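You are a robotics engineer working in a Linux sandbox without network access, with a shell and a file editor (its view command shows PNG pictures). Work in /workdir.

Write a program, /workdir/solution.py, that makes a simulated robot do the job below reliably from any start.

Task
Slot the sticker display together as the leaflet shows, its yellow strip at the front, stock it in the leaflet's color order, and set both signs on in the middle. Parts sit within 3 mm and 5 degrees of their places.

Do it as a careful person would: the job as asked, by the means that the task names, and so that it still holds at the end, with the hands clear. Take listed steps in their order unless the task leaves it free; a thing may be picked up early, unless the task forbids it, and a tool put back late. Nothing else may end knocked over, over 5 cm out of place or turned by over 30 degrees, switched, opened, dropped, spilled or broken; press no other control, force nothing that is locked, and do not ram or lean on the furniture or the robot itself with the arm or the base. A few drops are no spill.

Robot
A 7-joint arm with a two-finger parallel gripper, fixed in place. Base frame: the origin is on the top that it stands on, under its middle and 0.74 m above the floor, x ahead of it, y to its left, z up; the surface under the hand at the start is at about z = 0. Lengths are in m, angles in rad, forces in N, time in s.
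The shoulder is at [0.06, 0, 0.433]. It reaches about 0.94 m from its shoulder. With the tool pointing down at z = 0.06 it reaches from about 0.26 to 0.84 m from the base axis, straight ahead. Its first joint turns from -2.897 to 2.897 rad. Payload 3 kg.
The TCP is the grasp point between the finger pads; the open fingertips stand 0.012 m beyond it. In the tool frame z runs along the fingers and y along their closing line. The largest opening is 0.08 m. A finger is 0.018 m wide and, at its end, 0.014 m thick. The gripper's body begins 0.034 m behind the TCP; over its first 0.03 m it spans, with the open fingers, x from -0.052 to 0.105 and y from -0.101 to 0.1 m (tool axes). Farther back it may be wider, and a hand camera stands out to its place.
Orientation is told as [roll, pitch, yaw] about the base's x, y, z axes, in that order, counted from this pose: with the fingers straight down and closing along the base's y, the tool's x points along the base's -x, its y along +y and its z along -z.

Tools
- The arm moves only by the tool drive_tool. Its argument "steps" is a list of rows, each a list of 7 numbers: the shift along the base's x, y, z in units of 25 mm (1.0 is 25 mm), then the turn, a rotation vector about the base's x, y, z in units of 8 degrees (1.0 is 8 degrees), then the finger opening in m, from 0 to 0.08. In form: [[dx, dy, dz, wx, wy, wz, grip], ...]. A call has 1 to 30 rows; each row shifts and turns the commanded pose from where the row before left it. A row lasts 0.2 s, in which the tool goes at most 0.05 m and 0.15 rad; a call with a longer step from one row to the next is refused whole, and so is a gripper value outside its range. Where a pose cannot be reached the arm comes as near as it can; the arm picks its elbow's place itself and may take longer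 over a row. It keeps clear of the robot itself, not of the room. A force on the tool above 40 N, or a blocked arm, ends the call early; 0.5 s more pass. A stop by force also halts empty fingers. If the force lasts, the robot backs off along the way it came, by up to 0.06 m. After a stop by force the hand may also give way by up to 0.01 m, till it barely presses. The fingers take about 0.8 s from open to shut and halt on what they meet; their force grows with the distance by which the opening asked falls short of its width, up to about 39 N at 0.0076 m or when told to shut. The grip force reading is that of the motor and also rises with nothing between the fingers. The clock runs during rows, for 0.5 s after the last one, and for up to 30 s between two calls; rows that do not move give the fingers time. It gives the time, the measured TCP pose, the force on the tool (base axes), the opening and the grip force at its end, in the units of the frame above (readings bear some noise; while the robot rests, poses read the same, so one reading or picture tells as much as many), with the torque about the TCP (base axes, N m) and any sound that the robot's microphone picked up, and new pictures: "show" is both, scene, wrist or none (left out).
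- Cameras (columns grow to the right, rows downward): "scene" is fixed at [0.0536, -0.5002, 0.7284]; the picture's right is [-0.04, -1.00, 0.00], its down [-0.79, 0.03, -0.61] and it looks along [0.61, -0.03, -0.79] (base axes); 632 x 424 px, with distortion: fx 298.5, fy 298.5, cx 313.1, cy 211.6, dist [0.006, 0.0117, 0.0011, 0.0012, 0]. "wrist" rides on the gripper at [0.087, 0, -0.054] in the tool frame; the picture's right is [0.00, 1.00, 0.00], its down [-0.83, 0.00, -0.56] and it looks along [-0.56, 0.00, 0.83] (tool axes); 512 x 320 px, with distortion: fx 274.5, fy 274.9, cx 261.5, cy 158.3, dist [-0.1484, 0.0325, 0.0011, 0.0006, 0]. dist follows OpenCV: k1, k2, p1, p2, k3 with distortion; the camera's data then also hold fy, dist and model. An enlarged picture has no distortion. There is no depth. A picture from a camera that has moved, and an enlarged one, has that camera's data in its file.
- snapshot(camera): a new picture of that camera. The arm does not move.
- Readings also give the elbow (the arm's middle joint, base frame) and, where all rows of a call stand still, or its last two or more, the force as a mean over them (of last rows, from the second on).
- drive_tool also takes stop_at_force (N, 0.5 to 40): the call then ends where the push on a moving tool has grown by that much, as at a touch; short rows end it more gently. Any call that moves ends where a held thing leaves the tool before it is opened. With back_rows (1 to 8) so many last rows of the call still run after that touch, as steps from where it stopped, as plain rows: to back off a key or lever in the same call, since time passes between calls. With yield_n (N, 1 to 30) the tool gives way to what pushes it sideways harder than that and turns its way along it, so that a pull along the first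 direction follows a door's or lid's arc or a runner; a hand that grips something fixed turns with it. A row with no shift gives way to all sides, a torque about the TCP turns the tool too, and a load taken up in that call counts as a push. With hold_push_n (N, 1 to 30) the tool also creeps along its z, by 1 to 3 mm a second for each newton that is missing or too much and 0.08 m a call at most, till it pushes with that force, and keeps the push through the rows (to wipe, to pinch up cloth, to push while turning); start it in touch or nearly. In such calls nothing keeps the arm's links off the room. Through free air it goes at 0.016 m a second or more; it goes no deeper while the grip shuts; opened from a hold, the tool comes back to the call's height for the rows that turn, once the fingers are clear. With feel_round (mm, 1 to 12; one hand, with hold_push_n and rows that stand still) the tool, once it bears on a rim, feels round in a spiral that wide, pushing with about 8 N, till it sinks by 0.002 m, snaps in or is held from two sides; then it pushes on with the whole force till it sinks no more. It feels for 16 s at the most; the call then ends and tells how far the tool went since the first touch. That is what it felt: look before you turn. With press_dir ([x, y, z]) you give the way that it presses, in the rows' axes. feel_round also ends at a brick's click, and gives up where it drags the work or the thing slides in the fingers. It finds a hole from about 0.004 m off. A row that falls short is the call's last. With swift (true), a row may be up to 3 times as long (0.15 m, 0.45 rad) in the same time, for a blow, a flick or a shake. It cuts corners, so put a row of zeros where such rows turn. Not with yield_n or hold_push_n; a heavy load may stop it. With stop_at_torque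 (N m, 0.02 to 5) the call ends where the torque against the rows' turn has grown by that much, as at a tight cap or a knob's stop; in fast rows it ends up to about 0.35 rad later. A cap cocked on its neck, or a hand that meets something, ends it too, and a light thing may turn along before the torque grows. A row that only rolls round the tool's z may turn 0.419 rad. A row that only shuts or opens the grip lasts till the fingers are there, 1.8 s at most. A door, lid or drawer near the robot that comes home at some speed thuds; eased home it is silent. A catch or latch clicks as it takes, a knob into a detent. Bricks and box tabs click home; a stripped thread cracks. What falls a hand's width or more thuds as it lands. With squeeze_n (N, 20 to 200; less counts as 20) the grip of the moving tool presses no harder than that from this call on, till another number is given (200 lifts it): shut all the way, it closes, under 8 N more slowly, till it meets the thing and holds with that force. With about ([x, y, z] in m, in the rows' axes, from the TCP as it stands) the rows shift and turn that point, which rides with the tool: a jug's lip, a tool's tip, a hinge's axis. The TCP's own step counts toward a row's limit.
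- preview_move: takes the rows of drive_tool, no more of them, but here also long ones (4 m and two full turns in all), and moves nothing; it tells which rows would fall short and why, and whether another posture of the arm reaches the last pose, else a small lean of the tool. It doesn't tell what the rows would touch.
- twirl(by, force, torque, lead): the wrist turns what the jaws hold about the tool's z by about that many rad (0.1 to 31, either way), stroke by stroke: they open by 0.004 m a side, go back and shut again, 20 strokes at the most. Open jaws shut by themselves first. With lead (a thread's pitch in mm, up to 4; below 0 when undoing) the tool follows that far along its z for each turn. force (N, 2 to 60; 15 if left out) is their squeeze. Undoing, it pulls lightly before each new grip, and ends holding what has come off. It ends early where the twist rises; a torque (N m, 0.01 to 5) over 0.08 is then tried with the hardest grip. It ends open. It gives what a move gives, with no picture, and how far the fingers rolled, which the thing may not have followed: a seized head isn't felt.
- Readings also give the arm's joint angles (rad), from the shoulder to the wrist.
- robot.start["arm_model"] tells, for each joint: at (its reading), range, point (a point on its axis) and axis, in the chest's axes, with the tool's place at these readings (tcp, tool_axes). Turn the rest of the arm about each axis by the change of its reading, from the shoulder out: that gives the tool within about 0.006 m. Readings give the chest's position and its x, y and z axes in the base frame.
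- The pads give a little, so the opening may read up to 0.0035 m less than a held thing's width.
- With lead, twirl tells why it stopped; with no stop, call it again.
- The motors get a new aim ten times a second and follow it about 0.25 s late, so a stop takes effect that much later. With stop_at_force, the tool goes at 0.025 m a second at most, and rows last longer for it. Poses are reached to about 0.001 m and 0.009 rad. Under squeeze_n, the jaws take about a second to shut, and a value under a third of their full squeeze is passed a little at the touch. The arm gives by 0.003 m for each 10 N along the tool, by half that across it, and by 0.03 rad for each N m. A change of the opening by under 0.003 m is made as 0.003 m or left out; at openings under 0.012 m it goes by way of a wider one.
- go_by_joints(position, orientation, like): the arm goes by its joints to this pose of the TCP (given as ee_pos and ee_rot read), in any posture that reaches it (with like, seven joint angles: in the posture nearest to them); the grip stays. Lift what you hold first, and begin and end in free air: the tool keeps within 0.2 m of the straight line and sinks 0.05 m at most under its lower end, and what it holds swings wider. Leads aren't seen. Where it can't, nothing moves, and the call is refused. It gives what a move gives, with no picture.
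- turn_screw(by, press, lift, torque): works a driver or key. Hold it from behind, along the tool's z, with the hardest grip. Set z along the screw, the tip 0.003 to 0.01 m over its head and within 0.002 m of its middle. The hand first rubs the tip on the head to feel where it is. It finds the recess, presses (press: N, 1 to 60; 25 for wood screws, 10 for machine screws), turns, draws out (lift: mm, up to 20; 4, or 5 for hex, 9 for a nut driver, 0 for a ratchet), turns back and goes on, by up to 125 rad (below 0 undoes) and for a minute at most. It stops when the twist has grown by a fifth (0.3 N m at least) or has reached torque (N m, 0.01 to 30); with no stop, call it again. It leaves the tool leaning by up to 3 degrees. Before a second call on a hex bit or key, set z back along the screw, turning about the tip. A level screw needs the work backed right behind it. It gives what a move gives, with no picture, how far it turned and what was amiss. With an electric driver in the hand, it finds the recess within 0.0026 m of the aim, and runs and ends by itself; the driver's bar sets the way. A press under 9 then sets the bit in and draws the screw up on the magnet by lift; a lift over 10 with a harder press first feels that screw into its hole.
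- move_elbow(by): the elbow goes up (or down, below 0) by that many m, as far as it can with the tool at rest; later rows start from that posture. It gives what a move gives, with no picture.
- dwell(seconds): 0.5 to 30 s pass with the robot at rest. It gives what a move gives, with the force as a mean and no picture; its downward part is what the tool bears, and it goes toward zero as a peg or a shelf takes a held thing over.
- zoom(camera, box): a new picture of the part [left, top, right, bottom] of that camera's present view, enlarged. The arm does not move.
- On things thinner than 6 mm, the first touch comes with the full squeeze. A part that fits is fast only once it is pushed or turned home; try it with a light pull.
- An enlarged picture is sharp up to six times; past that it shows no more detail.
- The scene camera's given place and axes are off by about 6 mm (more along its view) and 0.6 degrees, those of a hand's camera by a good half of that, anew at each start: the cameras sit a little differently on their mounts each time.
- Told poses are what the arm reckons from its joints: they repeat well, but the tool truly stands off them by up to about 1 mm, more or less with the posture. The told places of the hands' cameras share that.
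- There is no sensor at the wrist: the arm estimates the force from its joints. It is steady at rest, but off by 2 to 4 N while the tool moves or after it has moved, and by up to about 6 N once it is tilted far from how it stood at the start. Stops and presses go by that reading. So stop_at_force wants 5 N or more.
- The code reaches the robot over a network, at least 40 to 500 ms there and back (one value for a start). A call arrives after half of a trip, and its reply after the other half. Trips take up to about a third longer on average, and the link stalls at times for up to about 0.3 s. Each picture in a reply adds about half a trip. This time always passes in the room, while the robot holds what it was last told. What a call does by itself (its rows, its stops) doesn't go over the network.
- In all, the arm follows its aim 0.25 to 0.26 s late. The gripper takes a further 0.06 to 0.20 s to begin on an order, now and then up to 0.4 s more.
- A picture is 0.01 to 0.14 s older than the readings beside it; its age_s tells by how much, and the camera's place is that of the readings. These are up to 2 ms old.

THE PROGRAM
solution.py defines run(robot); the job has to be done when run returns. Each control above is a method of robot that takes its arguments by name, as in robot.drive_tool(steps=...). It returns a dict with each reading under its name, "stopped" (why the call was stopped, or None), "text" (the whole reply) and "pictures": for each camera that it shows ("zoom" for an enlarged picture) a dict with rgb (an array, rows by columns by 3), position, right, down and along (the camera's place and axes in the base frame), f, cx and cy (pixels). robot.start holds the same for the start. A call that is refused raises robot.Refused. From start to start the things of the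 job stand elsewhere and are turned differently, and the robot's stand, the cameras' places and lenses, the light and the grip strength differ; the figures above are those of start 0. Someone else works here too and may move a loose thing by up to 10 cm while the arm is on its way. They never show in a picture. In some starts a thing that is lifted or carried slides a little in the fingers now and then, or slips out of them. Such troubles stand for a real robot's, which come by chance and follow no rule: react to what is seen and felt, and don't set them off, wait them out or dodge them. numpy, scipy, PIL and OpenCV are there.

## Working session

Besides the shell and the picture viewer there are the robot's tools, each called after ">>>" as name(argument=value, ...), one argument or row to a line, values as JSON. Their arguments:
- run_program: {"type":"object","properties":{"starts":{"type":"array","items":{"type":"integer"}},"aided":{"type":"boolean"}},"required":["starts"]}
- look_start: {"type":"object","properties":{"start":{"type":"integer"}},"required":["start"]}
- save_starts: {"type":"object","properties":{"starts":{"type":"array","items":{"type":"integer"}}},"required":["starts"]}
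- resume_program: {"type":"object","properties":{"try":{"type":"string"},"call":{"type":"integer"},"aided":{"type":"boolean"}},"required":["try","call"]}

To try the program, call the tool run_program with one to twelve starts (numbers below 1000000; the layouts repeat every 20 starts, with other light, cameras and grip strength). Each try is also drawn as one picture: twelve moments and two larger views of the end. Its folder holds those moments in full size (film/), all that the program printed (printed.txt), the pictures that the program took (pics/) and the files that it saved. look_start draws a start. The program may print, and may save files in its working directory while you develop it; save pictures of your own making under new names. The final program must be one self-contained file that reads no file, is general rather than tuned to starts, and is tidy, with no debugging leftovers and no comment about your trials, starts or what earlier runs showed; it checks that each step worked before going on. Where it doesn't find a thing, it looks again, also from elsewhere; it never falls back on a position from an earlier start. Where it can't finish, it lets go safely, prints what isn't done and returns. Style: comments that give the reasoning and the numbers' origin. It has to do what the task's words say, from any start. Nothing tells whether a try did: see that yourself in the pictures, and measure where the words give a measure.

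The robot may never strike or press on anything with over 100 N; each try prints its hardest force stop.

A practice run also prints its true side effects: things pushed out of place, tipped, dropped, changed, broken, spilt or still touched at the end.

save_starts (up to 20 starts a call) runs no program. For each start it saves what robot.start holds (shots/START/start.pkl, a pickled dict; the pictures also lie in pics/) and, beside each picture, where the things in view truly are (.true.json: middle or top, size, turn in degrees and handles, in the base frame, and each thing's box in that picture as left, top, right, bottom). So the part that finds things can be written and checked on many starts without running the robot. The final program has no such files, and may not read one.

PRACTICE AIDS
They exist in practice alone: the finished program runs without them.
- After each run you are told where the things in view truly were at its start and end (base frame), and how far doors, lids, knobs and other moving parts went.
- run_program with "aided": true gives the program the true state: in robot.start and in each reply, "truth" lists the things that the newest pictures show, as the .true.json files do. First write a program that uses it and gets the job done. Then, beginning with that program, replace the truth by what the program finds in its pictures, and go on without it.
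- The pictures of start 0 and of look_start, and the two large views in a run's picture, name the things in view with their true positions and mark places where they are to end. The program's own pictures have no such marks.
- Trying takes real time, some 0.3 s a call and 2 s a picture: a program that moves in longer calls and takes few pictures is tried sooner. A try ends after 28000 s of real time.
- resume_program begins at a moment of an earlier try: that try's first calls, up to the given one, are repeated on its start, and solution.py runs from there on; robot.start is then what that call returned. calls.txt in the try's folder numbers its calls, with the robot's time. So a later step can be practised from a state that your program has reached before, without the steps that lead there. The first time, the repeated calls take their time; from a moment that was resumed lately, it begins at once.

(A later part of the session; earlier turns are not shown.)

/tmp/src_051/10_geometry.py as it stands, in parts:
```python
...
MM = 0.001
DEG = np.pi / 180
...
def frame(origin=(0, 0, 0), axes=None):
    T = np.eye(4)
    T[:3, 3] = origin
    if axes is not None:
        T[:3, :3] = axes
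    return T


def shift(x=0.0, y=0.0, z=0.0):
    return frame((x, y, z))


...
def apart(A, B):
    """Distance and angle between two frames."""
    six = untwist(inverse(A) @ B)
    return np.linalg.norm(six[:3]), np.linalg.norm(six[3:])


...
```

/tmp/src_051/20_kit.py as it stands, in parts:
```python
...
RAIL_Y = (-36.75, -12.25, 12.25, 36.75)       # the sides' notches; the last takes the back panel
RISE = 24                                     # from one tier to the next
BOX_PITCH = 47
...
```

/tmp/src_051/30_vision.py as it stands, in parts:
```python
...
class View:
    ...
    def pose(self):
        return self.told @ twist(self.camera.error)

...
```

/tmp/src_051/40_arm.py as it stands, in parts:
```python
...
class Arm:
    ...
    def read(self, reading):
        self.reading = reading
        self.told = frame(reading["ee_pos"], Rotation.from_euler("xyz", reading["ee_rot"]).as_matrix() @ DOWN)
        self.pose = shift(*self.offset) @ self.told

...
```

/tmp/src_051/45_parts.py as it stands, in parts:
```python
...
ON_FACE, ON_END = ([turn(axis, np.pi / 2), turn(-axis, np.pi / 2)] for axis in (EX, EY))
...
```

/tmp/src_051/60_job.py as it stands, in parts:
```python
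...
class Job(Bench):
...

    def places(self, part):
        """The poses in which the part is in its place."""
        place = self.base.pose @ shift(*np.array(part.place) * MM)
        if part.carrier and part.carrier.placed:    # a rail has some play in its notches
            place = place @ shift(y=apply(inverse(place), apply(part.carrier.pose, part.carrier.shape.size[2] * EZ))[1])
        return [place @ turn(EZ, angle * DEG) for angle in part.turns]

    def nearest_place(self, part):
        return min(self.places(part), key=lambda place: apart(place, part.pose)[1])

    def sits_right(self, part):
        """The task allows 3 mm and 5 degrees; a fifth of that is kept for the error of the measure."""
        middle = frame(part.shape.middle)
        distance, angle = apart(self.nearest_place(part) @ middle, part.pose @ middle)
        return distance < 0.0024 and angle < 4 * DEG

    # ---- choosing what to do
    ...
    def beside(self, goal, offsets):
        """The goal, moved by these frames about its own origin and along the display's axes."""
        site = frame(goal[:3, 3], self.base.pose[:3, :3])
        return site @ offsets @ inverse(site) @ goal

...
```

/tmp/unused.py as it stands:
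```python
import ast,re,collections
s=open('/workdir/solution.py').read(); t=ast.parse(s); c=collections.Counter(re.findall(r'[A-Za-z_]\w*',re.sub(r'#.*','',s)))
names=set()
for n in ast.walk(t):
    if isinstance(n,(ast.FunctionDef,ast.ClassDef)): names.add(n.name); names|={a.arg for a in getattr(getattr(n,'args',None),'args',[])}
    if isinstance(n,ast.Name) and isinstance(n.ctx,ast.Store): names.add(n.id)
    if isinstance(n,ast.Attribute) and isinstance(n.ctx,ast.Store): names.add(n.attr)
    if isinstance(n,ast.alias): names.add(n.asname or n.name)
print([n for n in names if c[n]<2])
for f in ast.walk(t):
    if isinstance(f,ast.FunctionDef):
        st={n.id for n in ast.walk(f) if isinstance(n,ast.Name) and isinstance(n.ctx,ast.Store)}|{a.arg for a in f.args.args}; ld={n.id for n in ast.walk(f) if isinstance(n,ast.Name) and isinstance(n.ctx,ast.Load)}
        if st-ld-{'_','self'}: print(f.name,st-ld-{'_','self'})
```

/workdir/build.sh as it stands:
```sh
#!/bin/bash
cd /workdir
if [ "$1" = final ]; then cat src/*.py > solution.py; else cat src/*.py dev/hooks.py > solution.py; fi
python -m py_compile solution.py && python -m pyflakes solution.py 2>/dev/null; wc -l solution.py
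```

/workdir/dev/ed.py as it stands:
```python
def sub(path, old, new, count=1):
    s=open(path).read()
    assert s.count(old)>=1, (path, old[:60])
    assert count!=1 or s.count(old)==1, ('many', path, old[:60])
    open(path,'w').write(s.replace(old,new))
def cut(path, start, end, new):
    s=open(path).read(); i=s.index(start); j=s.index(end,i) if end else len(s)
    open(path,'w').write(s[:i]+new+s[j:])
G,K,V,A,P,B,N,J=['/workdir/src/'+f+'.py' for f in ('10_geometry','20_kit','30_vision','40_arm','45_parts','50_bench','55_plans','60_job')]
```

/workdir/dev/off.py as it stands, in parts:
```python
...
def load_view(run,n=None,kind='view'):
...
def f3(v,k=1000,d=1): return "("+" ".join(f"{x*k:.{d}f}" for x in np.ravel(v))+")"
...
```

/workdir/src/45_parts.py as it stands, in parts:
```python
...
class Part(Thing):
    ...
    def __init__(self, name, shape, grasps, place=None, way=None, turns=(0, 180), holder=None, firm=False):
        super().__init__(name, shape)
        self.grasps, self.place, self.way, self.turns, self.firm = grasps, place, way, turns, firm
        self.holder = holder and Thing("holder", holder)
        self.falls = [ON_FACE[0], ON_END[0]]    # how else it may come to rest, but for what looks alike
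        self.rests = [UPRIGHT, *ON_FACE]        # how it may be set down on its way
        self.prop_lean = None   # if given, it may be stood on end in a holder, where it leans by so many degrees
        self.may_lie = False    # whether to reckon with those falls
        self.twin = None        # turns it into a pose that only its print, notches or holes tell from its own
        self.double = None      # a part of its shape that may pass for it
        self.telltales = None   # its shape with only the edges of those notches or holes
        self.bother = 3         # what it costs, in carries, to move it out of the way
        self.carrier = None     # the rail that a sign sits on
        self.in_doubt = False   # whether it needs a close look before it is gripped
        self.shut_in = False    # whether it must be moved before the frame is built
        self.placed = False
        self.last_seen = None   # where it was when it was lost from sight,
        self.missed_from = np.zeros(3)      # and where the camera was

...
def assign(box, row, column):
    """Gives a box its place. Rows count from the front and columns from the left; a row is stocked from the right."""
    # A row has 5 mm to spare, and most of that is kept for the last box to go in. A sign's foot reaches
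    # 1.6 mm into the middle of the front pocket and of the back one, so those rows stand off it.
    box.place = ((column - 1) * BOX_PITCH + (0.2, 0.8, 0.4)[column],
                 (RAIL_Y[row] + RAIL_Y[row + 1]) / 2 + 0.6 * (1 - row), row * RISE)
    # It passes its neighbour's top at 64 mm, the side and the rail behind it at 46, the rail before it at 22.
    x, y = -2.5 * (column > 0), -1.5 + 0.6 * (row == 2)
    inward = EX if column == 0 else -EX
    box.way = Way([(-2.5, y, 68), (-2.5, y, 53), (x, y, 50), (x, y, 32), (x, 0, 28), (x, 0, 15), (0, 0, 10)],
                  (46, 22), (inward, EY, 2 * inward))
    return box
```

View /workdir/runs/052_start200/film.png

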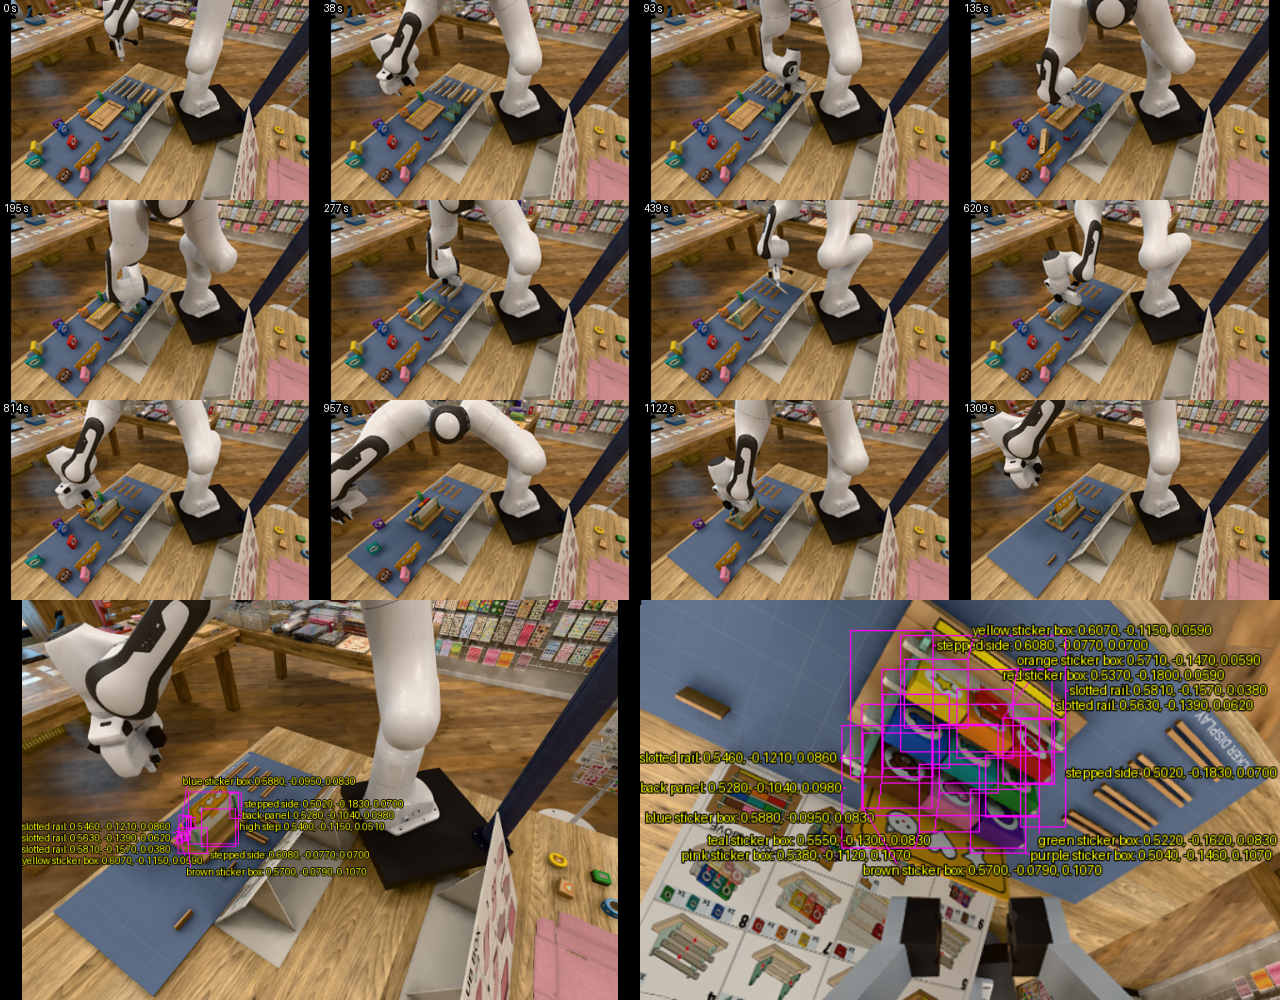

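```bash
cd /workdir/runs/052_start200/pics && ls | grep zoom.png | awk -F_ '$1>=131 && $1<=305{printf "%s ",$1}'; echo; F=$(ls *zoom.png | awk -F_ '$1>=131 && $1<=302'); python3 - $F <<'E'
import sys,cv2,numpy as np
fs=sys.argv[1:]; ims=[]
for f in fs:
    im=cv2.imread(f)[::-1,::-1]; im=np.ascontiguousarray(cv2.resize(im,(256,160),interpolation=cv2.INTER_AREA)); cv2.putText(im,f[:3],(4,14),0,0.5,(255,0,255),1); ims.append(im)
while len(ims)%6: ims.append(ims[0]*0)
cv2.imwrite('/workdir/v/b.png',np.vstack([np.hstack(ims[i:i+6]) for i in range(0,len(ims),6)]))
E
sed -n '133,146p' ../calls.txt | tr '\n' ';'
```

```text
132 134 136 142 147 149 151 157 161 164 166 175 177 179 184 188 190 196 203 206 209 212 214 223 230 232 236 240 242 247 253 255 260 272 284 301 305 
133 294.8 s zoom;134 296.7 s drive_tool;135 296.9 s zoom;136 299.0 s drive_tool;137 300.4 s drive_tool;138 301.9 s drive_tool;139 304.1 s drive_tool;140 305.2 s drive_tool;141 306.1 s drive_tool;142 310.7 s drive_tool;143 310.9 s zoom;144 313.3 s drive_tool;145 313.5 s zoom;146 320.4 s drive_tool;
```

View /workdir/v/b.png

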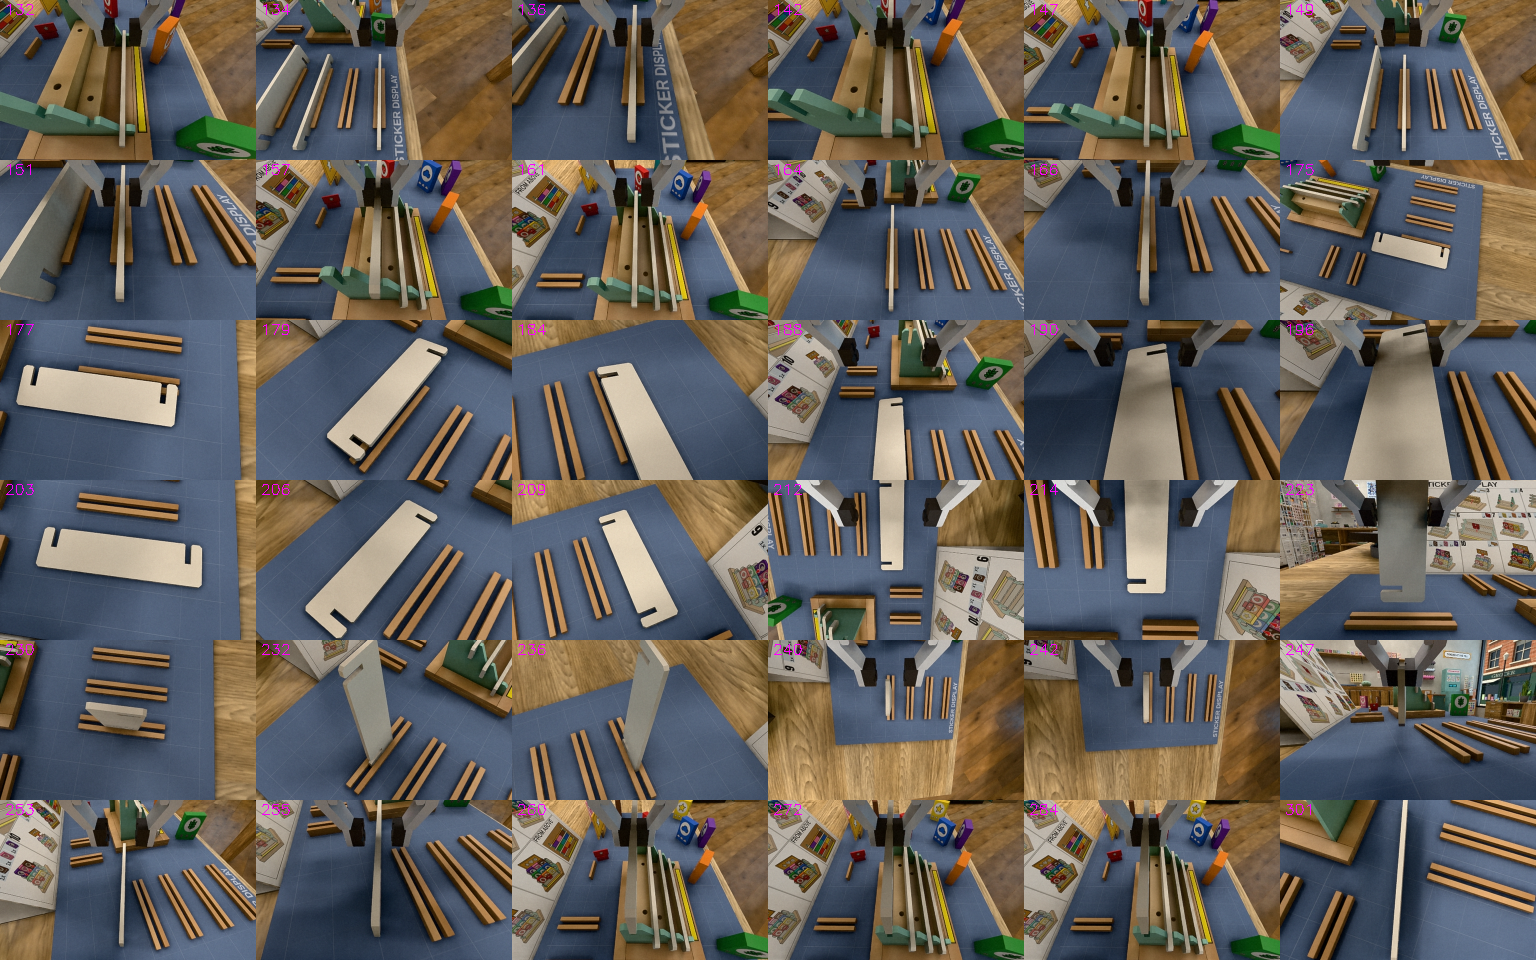

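```bash
cd /workdir && cp -r src /tmp/src_052 && python3 - <<'E'
exec(open('dev/ed.py').read())
sub(P,'''        self.falls = [ON_FACE[0], ON_END[0]]    # how else''','''        self.aim = np.zeros(3)                  # how far off its place it is set on purpose (mm)
        self.falls = [ON_FACE[0], ON_END[0]]    # how else''')
sub(P,'''    # A row has 5 mm to spare, and most of that is kept for the last box to go in. A sign's foot reaches
    # 1.6 mm into the middle of the front pocket and of the back one, so those rows stand off it.
    box.place = ((column - 1) * BOX_PITCH + (0.2, 0.8, 0.4)[column],
                 (RAIL_Y[row] + RAIL_Y[row + 1]) / 2 + 0.6 * (1 - row), row * RISE)
''','''    box.place = ((column - 1) * BOX_PITCH, (RAIL_Y[row] + RAIL_Y[row + 1]) / 2, row * RISE)
    # A row has 5 mm to spare, and most of that is kept for the last box to go in. A sign's foot reaches
    # 1.6 mm into the middle of the front pocket and of the back one, so those rows stand off it.
    box.aim = np.array([(0.2, 0.8, 0.4)[column], 0.6 * (1 - row), 0])
''')
sub(J,'''    def places(self, part):
        """The poses in which the part is in its place."""
        place = self.base.pose @ shift(*np.array(part.place) * MM)
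''','''    def places(self, part, aimed=True):
        """The poses in which the part is in its place: as the hand aims it, or as the leaflet has it."""
        place = self.base.pose @ shift(*(part.place + aimed * part.aim) * MM)
''')
sub(J,'''    def nearest_place(self, part):
        return min(self.places(part), key=lambda place: apart(place, part.pose)[1])

    def sits_right(self, part):
        """The task allows 3 mm and 5 degrees; a fifth of that is kept for the error of the measure."""
        middle = frame(part.shape.middle)
        distance, angle = apart(self.nearest_place(part) @ middle, part.pose @ middle)
        return distance < 0.0024 and angle < 4 * DEG
''','''    def nearest_place(self, part, aimed=True):
        return min(self.places(part, aimed), key=lambda place: apart(place, part.pose)[1])

    def sits_right(self, part):
        """The task allows 3 mm and 5 degrees. A part is first accepted within four fifths of that,
        which leaves room for the error of this measure and of a later one."""
        middle, share = frame(part.shape.middle), 1.0 if part.placed else 0.8
        distance, angle = apart(self.nearest_place(part, aimed=False) @ middle, part.pose @ middle)
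        return distance < share * 3 * MM and angle < share * 5 * DEG
''')
E
diff -r /tmp/src_052 src; grep -n "\.aim\b" src/*.py | grep -v "self.aim\|arm.aim" ; grep -n "placed" src/60_job.py src/50_bench.py
```

```text
diff -r /tmp/src_052/45_parts.py src/45_parts.py
179a180
>         self.aim = np.zeros(3)                  # how far off its place it is set on purpose (mm)
319a321
>     box.place = ((column - 1) * BOX_PITCH, (RAIL_Y[row] + RAIL_Y[row + 1]) / 2, row * RISE)
322,323c324
<     box.place = ((column - 1) * BOX_PITCH + (0.2, 0.8, 0.4)[column],
<                  (RAIL_Y[row] + RAIL_Y[row + 1]) / 2 + 0.6 * (1 - row), row * RISE)
---
>     box.aim = np.array([(0.2, 0.8, 0.4)[column], 0.6 * (1 - row), 0])
diff -r /tmp/src_052/60_job.py src/60_job.py
147,149c147,149
<     def places(self, part):
<         """The poses in which the part is in its place."""
<         place = self.base.pose @ shift(*np.array(part.place) * MM)
---
>     def places(self, part, aimed=True):
>         """The poses in which the part is in its place: as the hand aims it, or as the leaflet has it."""
>         place = self.base.pose @ shift(*(part.place + aimed * part.aim) * MM)
154,155c154,155
<     def nearest_place(self, part):
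<         return min(self.places(part), key=lambda place: apart(place, part.pose)[1])
---
>     def nearest_place(self, part, aimed=True):
>         return min(self.places(part, aimed), key=lambda place: apart(place, part.pose)[1])
158,161c158,162
<         """The task allows 3 mm and 5 degrees; a fifth of that is kept for the error of the measure."""
<         middle = frame(part.shape.middle)
<         distance, angle = apart(self.nearest_place(part) @ middle, part.pose @ middle)
<         return distance < 0.0024 and angle < 4 * DEG
---
>         """The task allows 3 mm and 5 degrees. A part is first accepted within four fifths of that,
>         which leaves room for the error of this measure and of a later one."""
>         middle, share = frame(part.shape.middle), 1.0 if part.placed else 0.8
>         distance, angle = apart(self.nearest_place(part, aimed=False) @ middle, part.pose @ middle)
>         return distance < share * 3 * MM and angle < share * 5 * DEG
src/45_parts.py:324:    box.aim = np.array([(0.2, 0.8, 0.4)[column], 0.6 * (1 - row), 0])
src/60_job.py:149:        place = self.base.pose @ shift(*(part.place + aimed * part.aim) * MM)
src/60_job.py:43:            if part.pose is None or part.placed or part is self.held:
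src/60_job.py:89:        group = [self.base] + [part for part in self.parts if part.placed]
src/60_job.py:150:        if part.carrier and part.carrier.placed:    # a rail has some play in its notches
src/60_job.py:160:        middle, share = frame(part.shape.middle), 1.0 if part.placed else 0.8
src/60_job.py:197:                for put, settled in ways if other.holder in self.holders and (other.placed or other is part)]
src/60_job.py:247:            loose = [] if self.held or len(pinned) > 3 else [p for p in self.parts if not (p.placed or p in pinned)]
src/60_job.py:419:            wanted.placed = True
src/60_job.py:427:            part.placed = self.confirm(part, went_well)
src/60_job.py:454:            if part.placed or setbacks == 10:
src/60_job.py:466:        if not part.placed:
src/60_job.py:474:            if part.placed and views and agreement(part, views, self.backdrop(part))[1] > 0.4:
src/60_job.py:482:                    part.placed = False
src/60_job.py:496:            if part in self.structure and not part.placed:      # all that follows rests on it
src/60_job.py:516:    left = [part.name for part in job.sequence if not part.placed]
src/50_bench.py:127:                                    if not (part.pose is None or part.placed or part is self.held)])
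src/50_bench.py:238:        part.last_seen, part.pose, part.placed = part.middle * [1, 1, 0] + 0.03 * EZ, None, False
```

```bash
cd /workdir && python3 - <<'E'
exec(open('dev/ed.py').read())
sub(P,'''        self.aim = np.zeros(3)                  # how far off its place it is set on purpose (mm)
''','''        self.bias = np.zeros(3)                 # how far off its place it is aimed (mm)
''')
sub(P,'box.aim = ','box.bias = ')
sub(J,'aimed * part.aim','aimed * part.bias')
sub(J,'''        """The task allows 3 mm and 5 degrees. A part is first accepted within four fifths of that,
        which leaves room for the error of this measure and of a later one."""
        middle, share = frame(part.shape.middle), 1.0 if part.placed else 0.8
        distance, angle = apart(self.nearest_place(part, aimed=False) @ middle, part.pose @ middle)
''','''        """The task allows 3 mm and 5 degrees, and the last look goes by that. A part that has just been set must be
        within four fifths of that of the aim: that leaves room for its neighbour, and for the measure's error."""
        middle, share = frame(part.shape.middle), 1.0 if part.placed else 0.8
        distance, angle = apart(self.nearest_place(part, aimed=not part.placed) @ middle, part.pose @ middle)
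''')
E
cat > /tmp/tsit.py <<'E'
exec(open('/workdir/dev/off.py').read().split("if __name__")[0])
job,_=load_view('051_start373',676,'state')
for name in ('teal box','red box','header sign','front rail','left side'):
    p=job.by[name]; keep=p.pose; nominal=job.nearest_place(p,False); out=[]
    print(name,'aim-nominal',f3(job.base.pose[:3,:3].T@(job.nearest_place(p)-nominal)[:3,3]),'now',job.sits_right(p))
    for placed in (False,True):
        p.placed=placed; ok=[]
        for dx in np.arange(-4,4.01,0.1):
            p.pose=job.beside(nominal,shift(dx*MM))
            if job.sits_right(p): ok.append(round(dx,1))
        print('   placed',placed,'accepts x from',min(ok),'to',max(ok))
    p.pose=keep
E
timeout 200 python3 -u /tmp/tsit.py
```

```text
teal box aim-nominal (0.8 0.0 -0.0) now True
   placed False accepts x from -1.5 to 3.1
   placed True accepts x from -2.9 to 3.0
red box aim-nominal (0.2 0.6 0.0) now True
   placed False accepts x from -2.1 to 2.5
   placed True accepts x from -2.9 to 3.0
header sign aim-nominal (0.0 0.0 0.0) now True
   placed False accepts x from -2.3 to 2.4
   placed True accepts x from -2.9 to 3.0
front rail aim-nominal (0.0 0.0 0.0) now True
   placed False accepts x from -2.4 to 2.3
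   placed True accepts x from -3.0 to 2.9
left side aim-nominal (0.0 0.0 0.0) now True
   placed False accepts x from -2.4 to 2.3
   placed True accepts x from -3.0 to 2.9
```

```bash
cd /workdir && ./build.sh final && awk 'length>120' solution.py; python3 /tmp/unused.py; cp solution.py /tmp/final_053.py; cp -r src /tmp/src_053; md5sum solution.py; diff /tmp/final_052.py solution.py
```

```text
2482 solution.py
['run']
1963159500c87f9a9b12619c51efa0c9  solution.py
1196a1197
>         self.bias = np.zeros(3)                 # how far off its place it is aimed (mm)
1336a1338
>     box.place = ((column - 1) * BOX_PITCH, (RAIL_Y[row] + RAIL_Y[row + 1]) / 2, row * RISE)
1339,1340c1341
<     box.place = ((column - 1) * BOX_PITCH + (0.2, 0.8, 0.4)[column],
<                  (RAIL_Y[row] + RAIL_Y[row + 1]) / 2 + 0.6 * (1 - row), row * RISE)
---
>     box.bias = np.array([(0.2, 0.8, 0.4)[column], 0.6 * (1 - row), 0])
2111,2113c2112,2114
<     def places(self, part):
<         """The poses in which the part is in its place."""
<         place = self.base.pose @ shift(*np.array(part.place) * MM)
---
>     def places(self, part, aimed=True):
>         """The poses in which the part is in its place: as the hand aims it, or as the leaflet has it."""
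>         place = self.base.pose @ shift(*(part.place + aimed * part.bias) * MM)
2118,2119c2119,2120
<     def nearest_place(self, part):
<         return min(self.places(part), key=lambda place: apart(place, part.pose)[1])
---
>     def nearest_place(self, part, aimed=True):
>         return min(self.places(part, aimed), key=lambda place: apart(place, part.pose)[1])
2122,2125c2123,2127
<         """The task allows 3 mm and 5 degrees; a fifth of that is kept for the error of the measure."""
<         middle = frame(part.shape.middle)
<         distance, angle = apart(self.nearest_place(part) @ middle, part.pose @ middle)
<         return distance < 0.0024 and angle < 4 * DEG
---
>         """The task allows 3 mm and 5 degrees, and the last look goes by that. A part that has just been set must be
>         within four fifths of that of the aim: that leaves room for its neighbour, and for the measure's error."""
>         middle, share = frame(part.shape.middle), 1.0 if part.placed else 0.8
>         distance, angle = apart(self.nearest_place(part, aimed=not part.placed) @ middle, part.pose @ middle)
>         return distance < share * 3 * MM and angle < share * 5 * DEG
```

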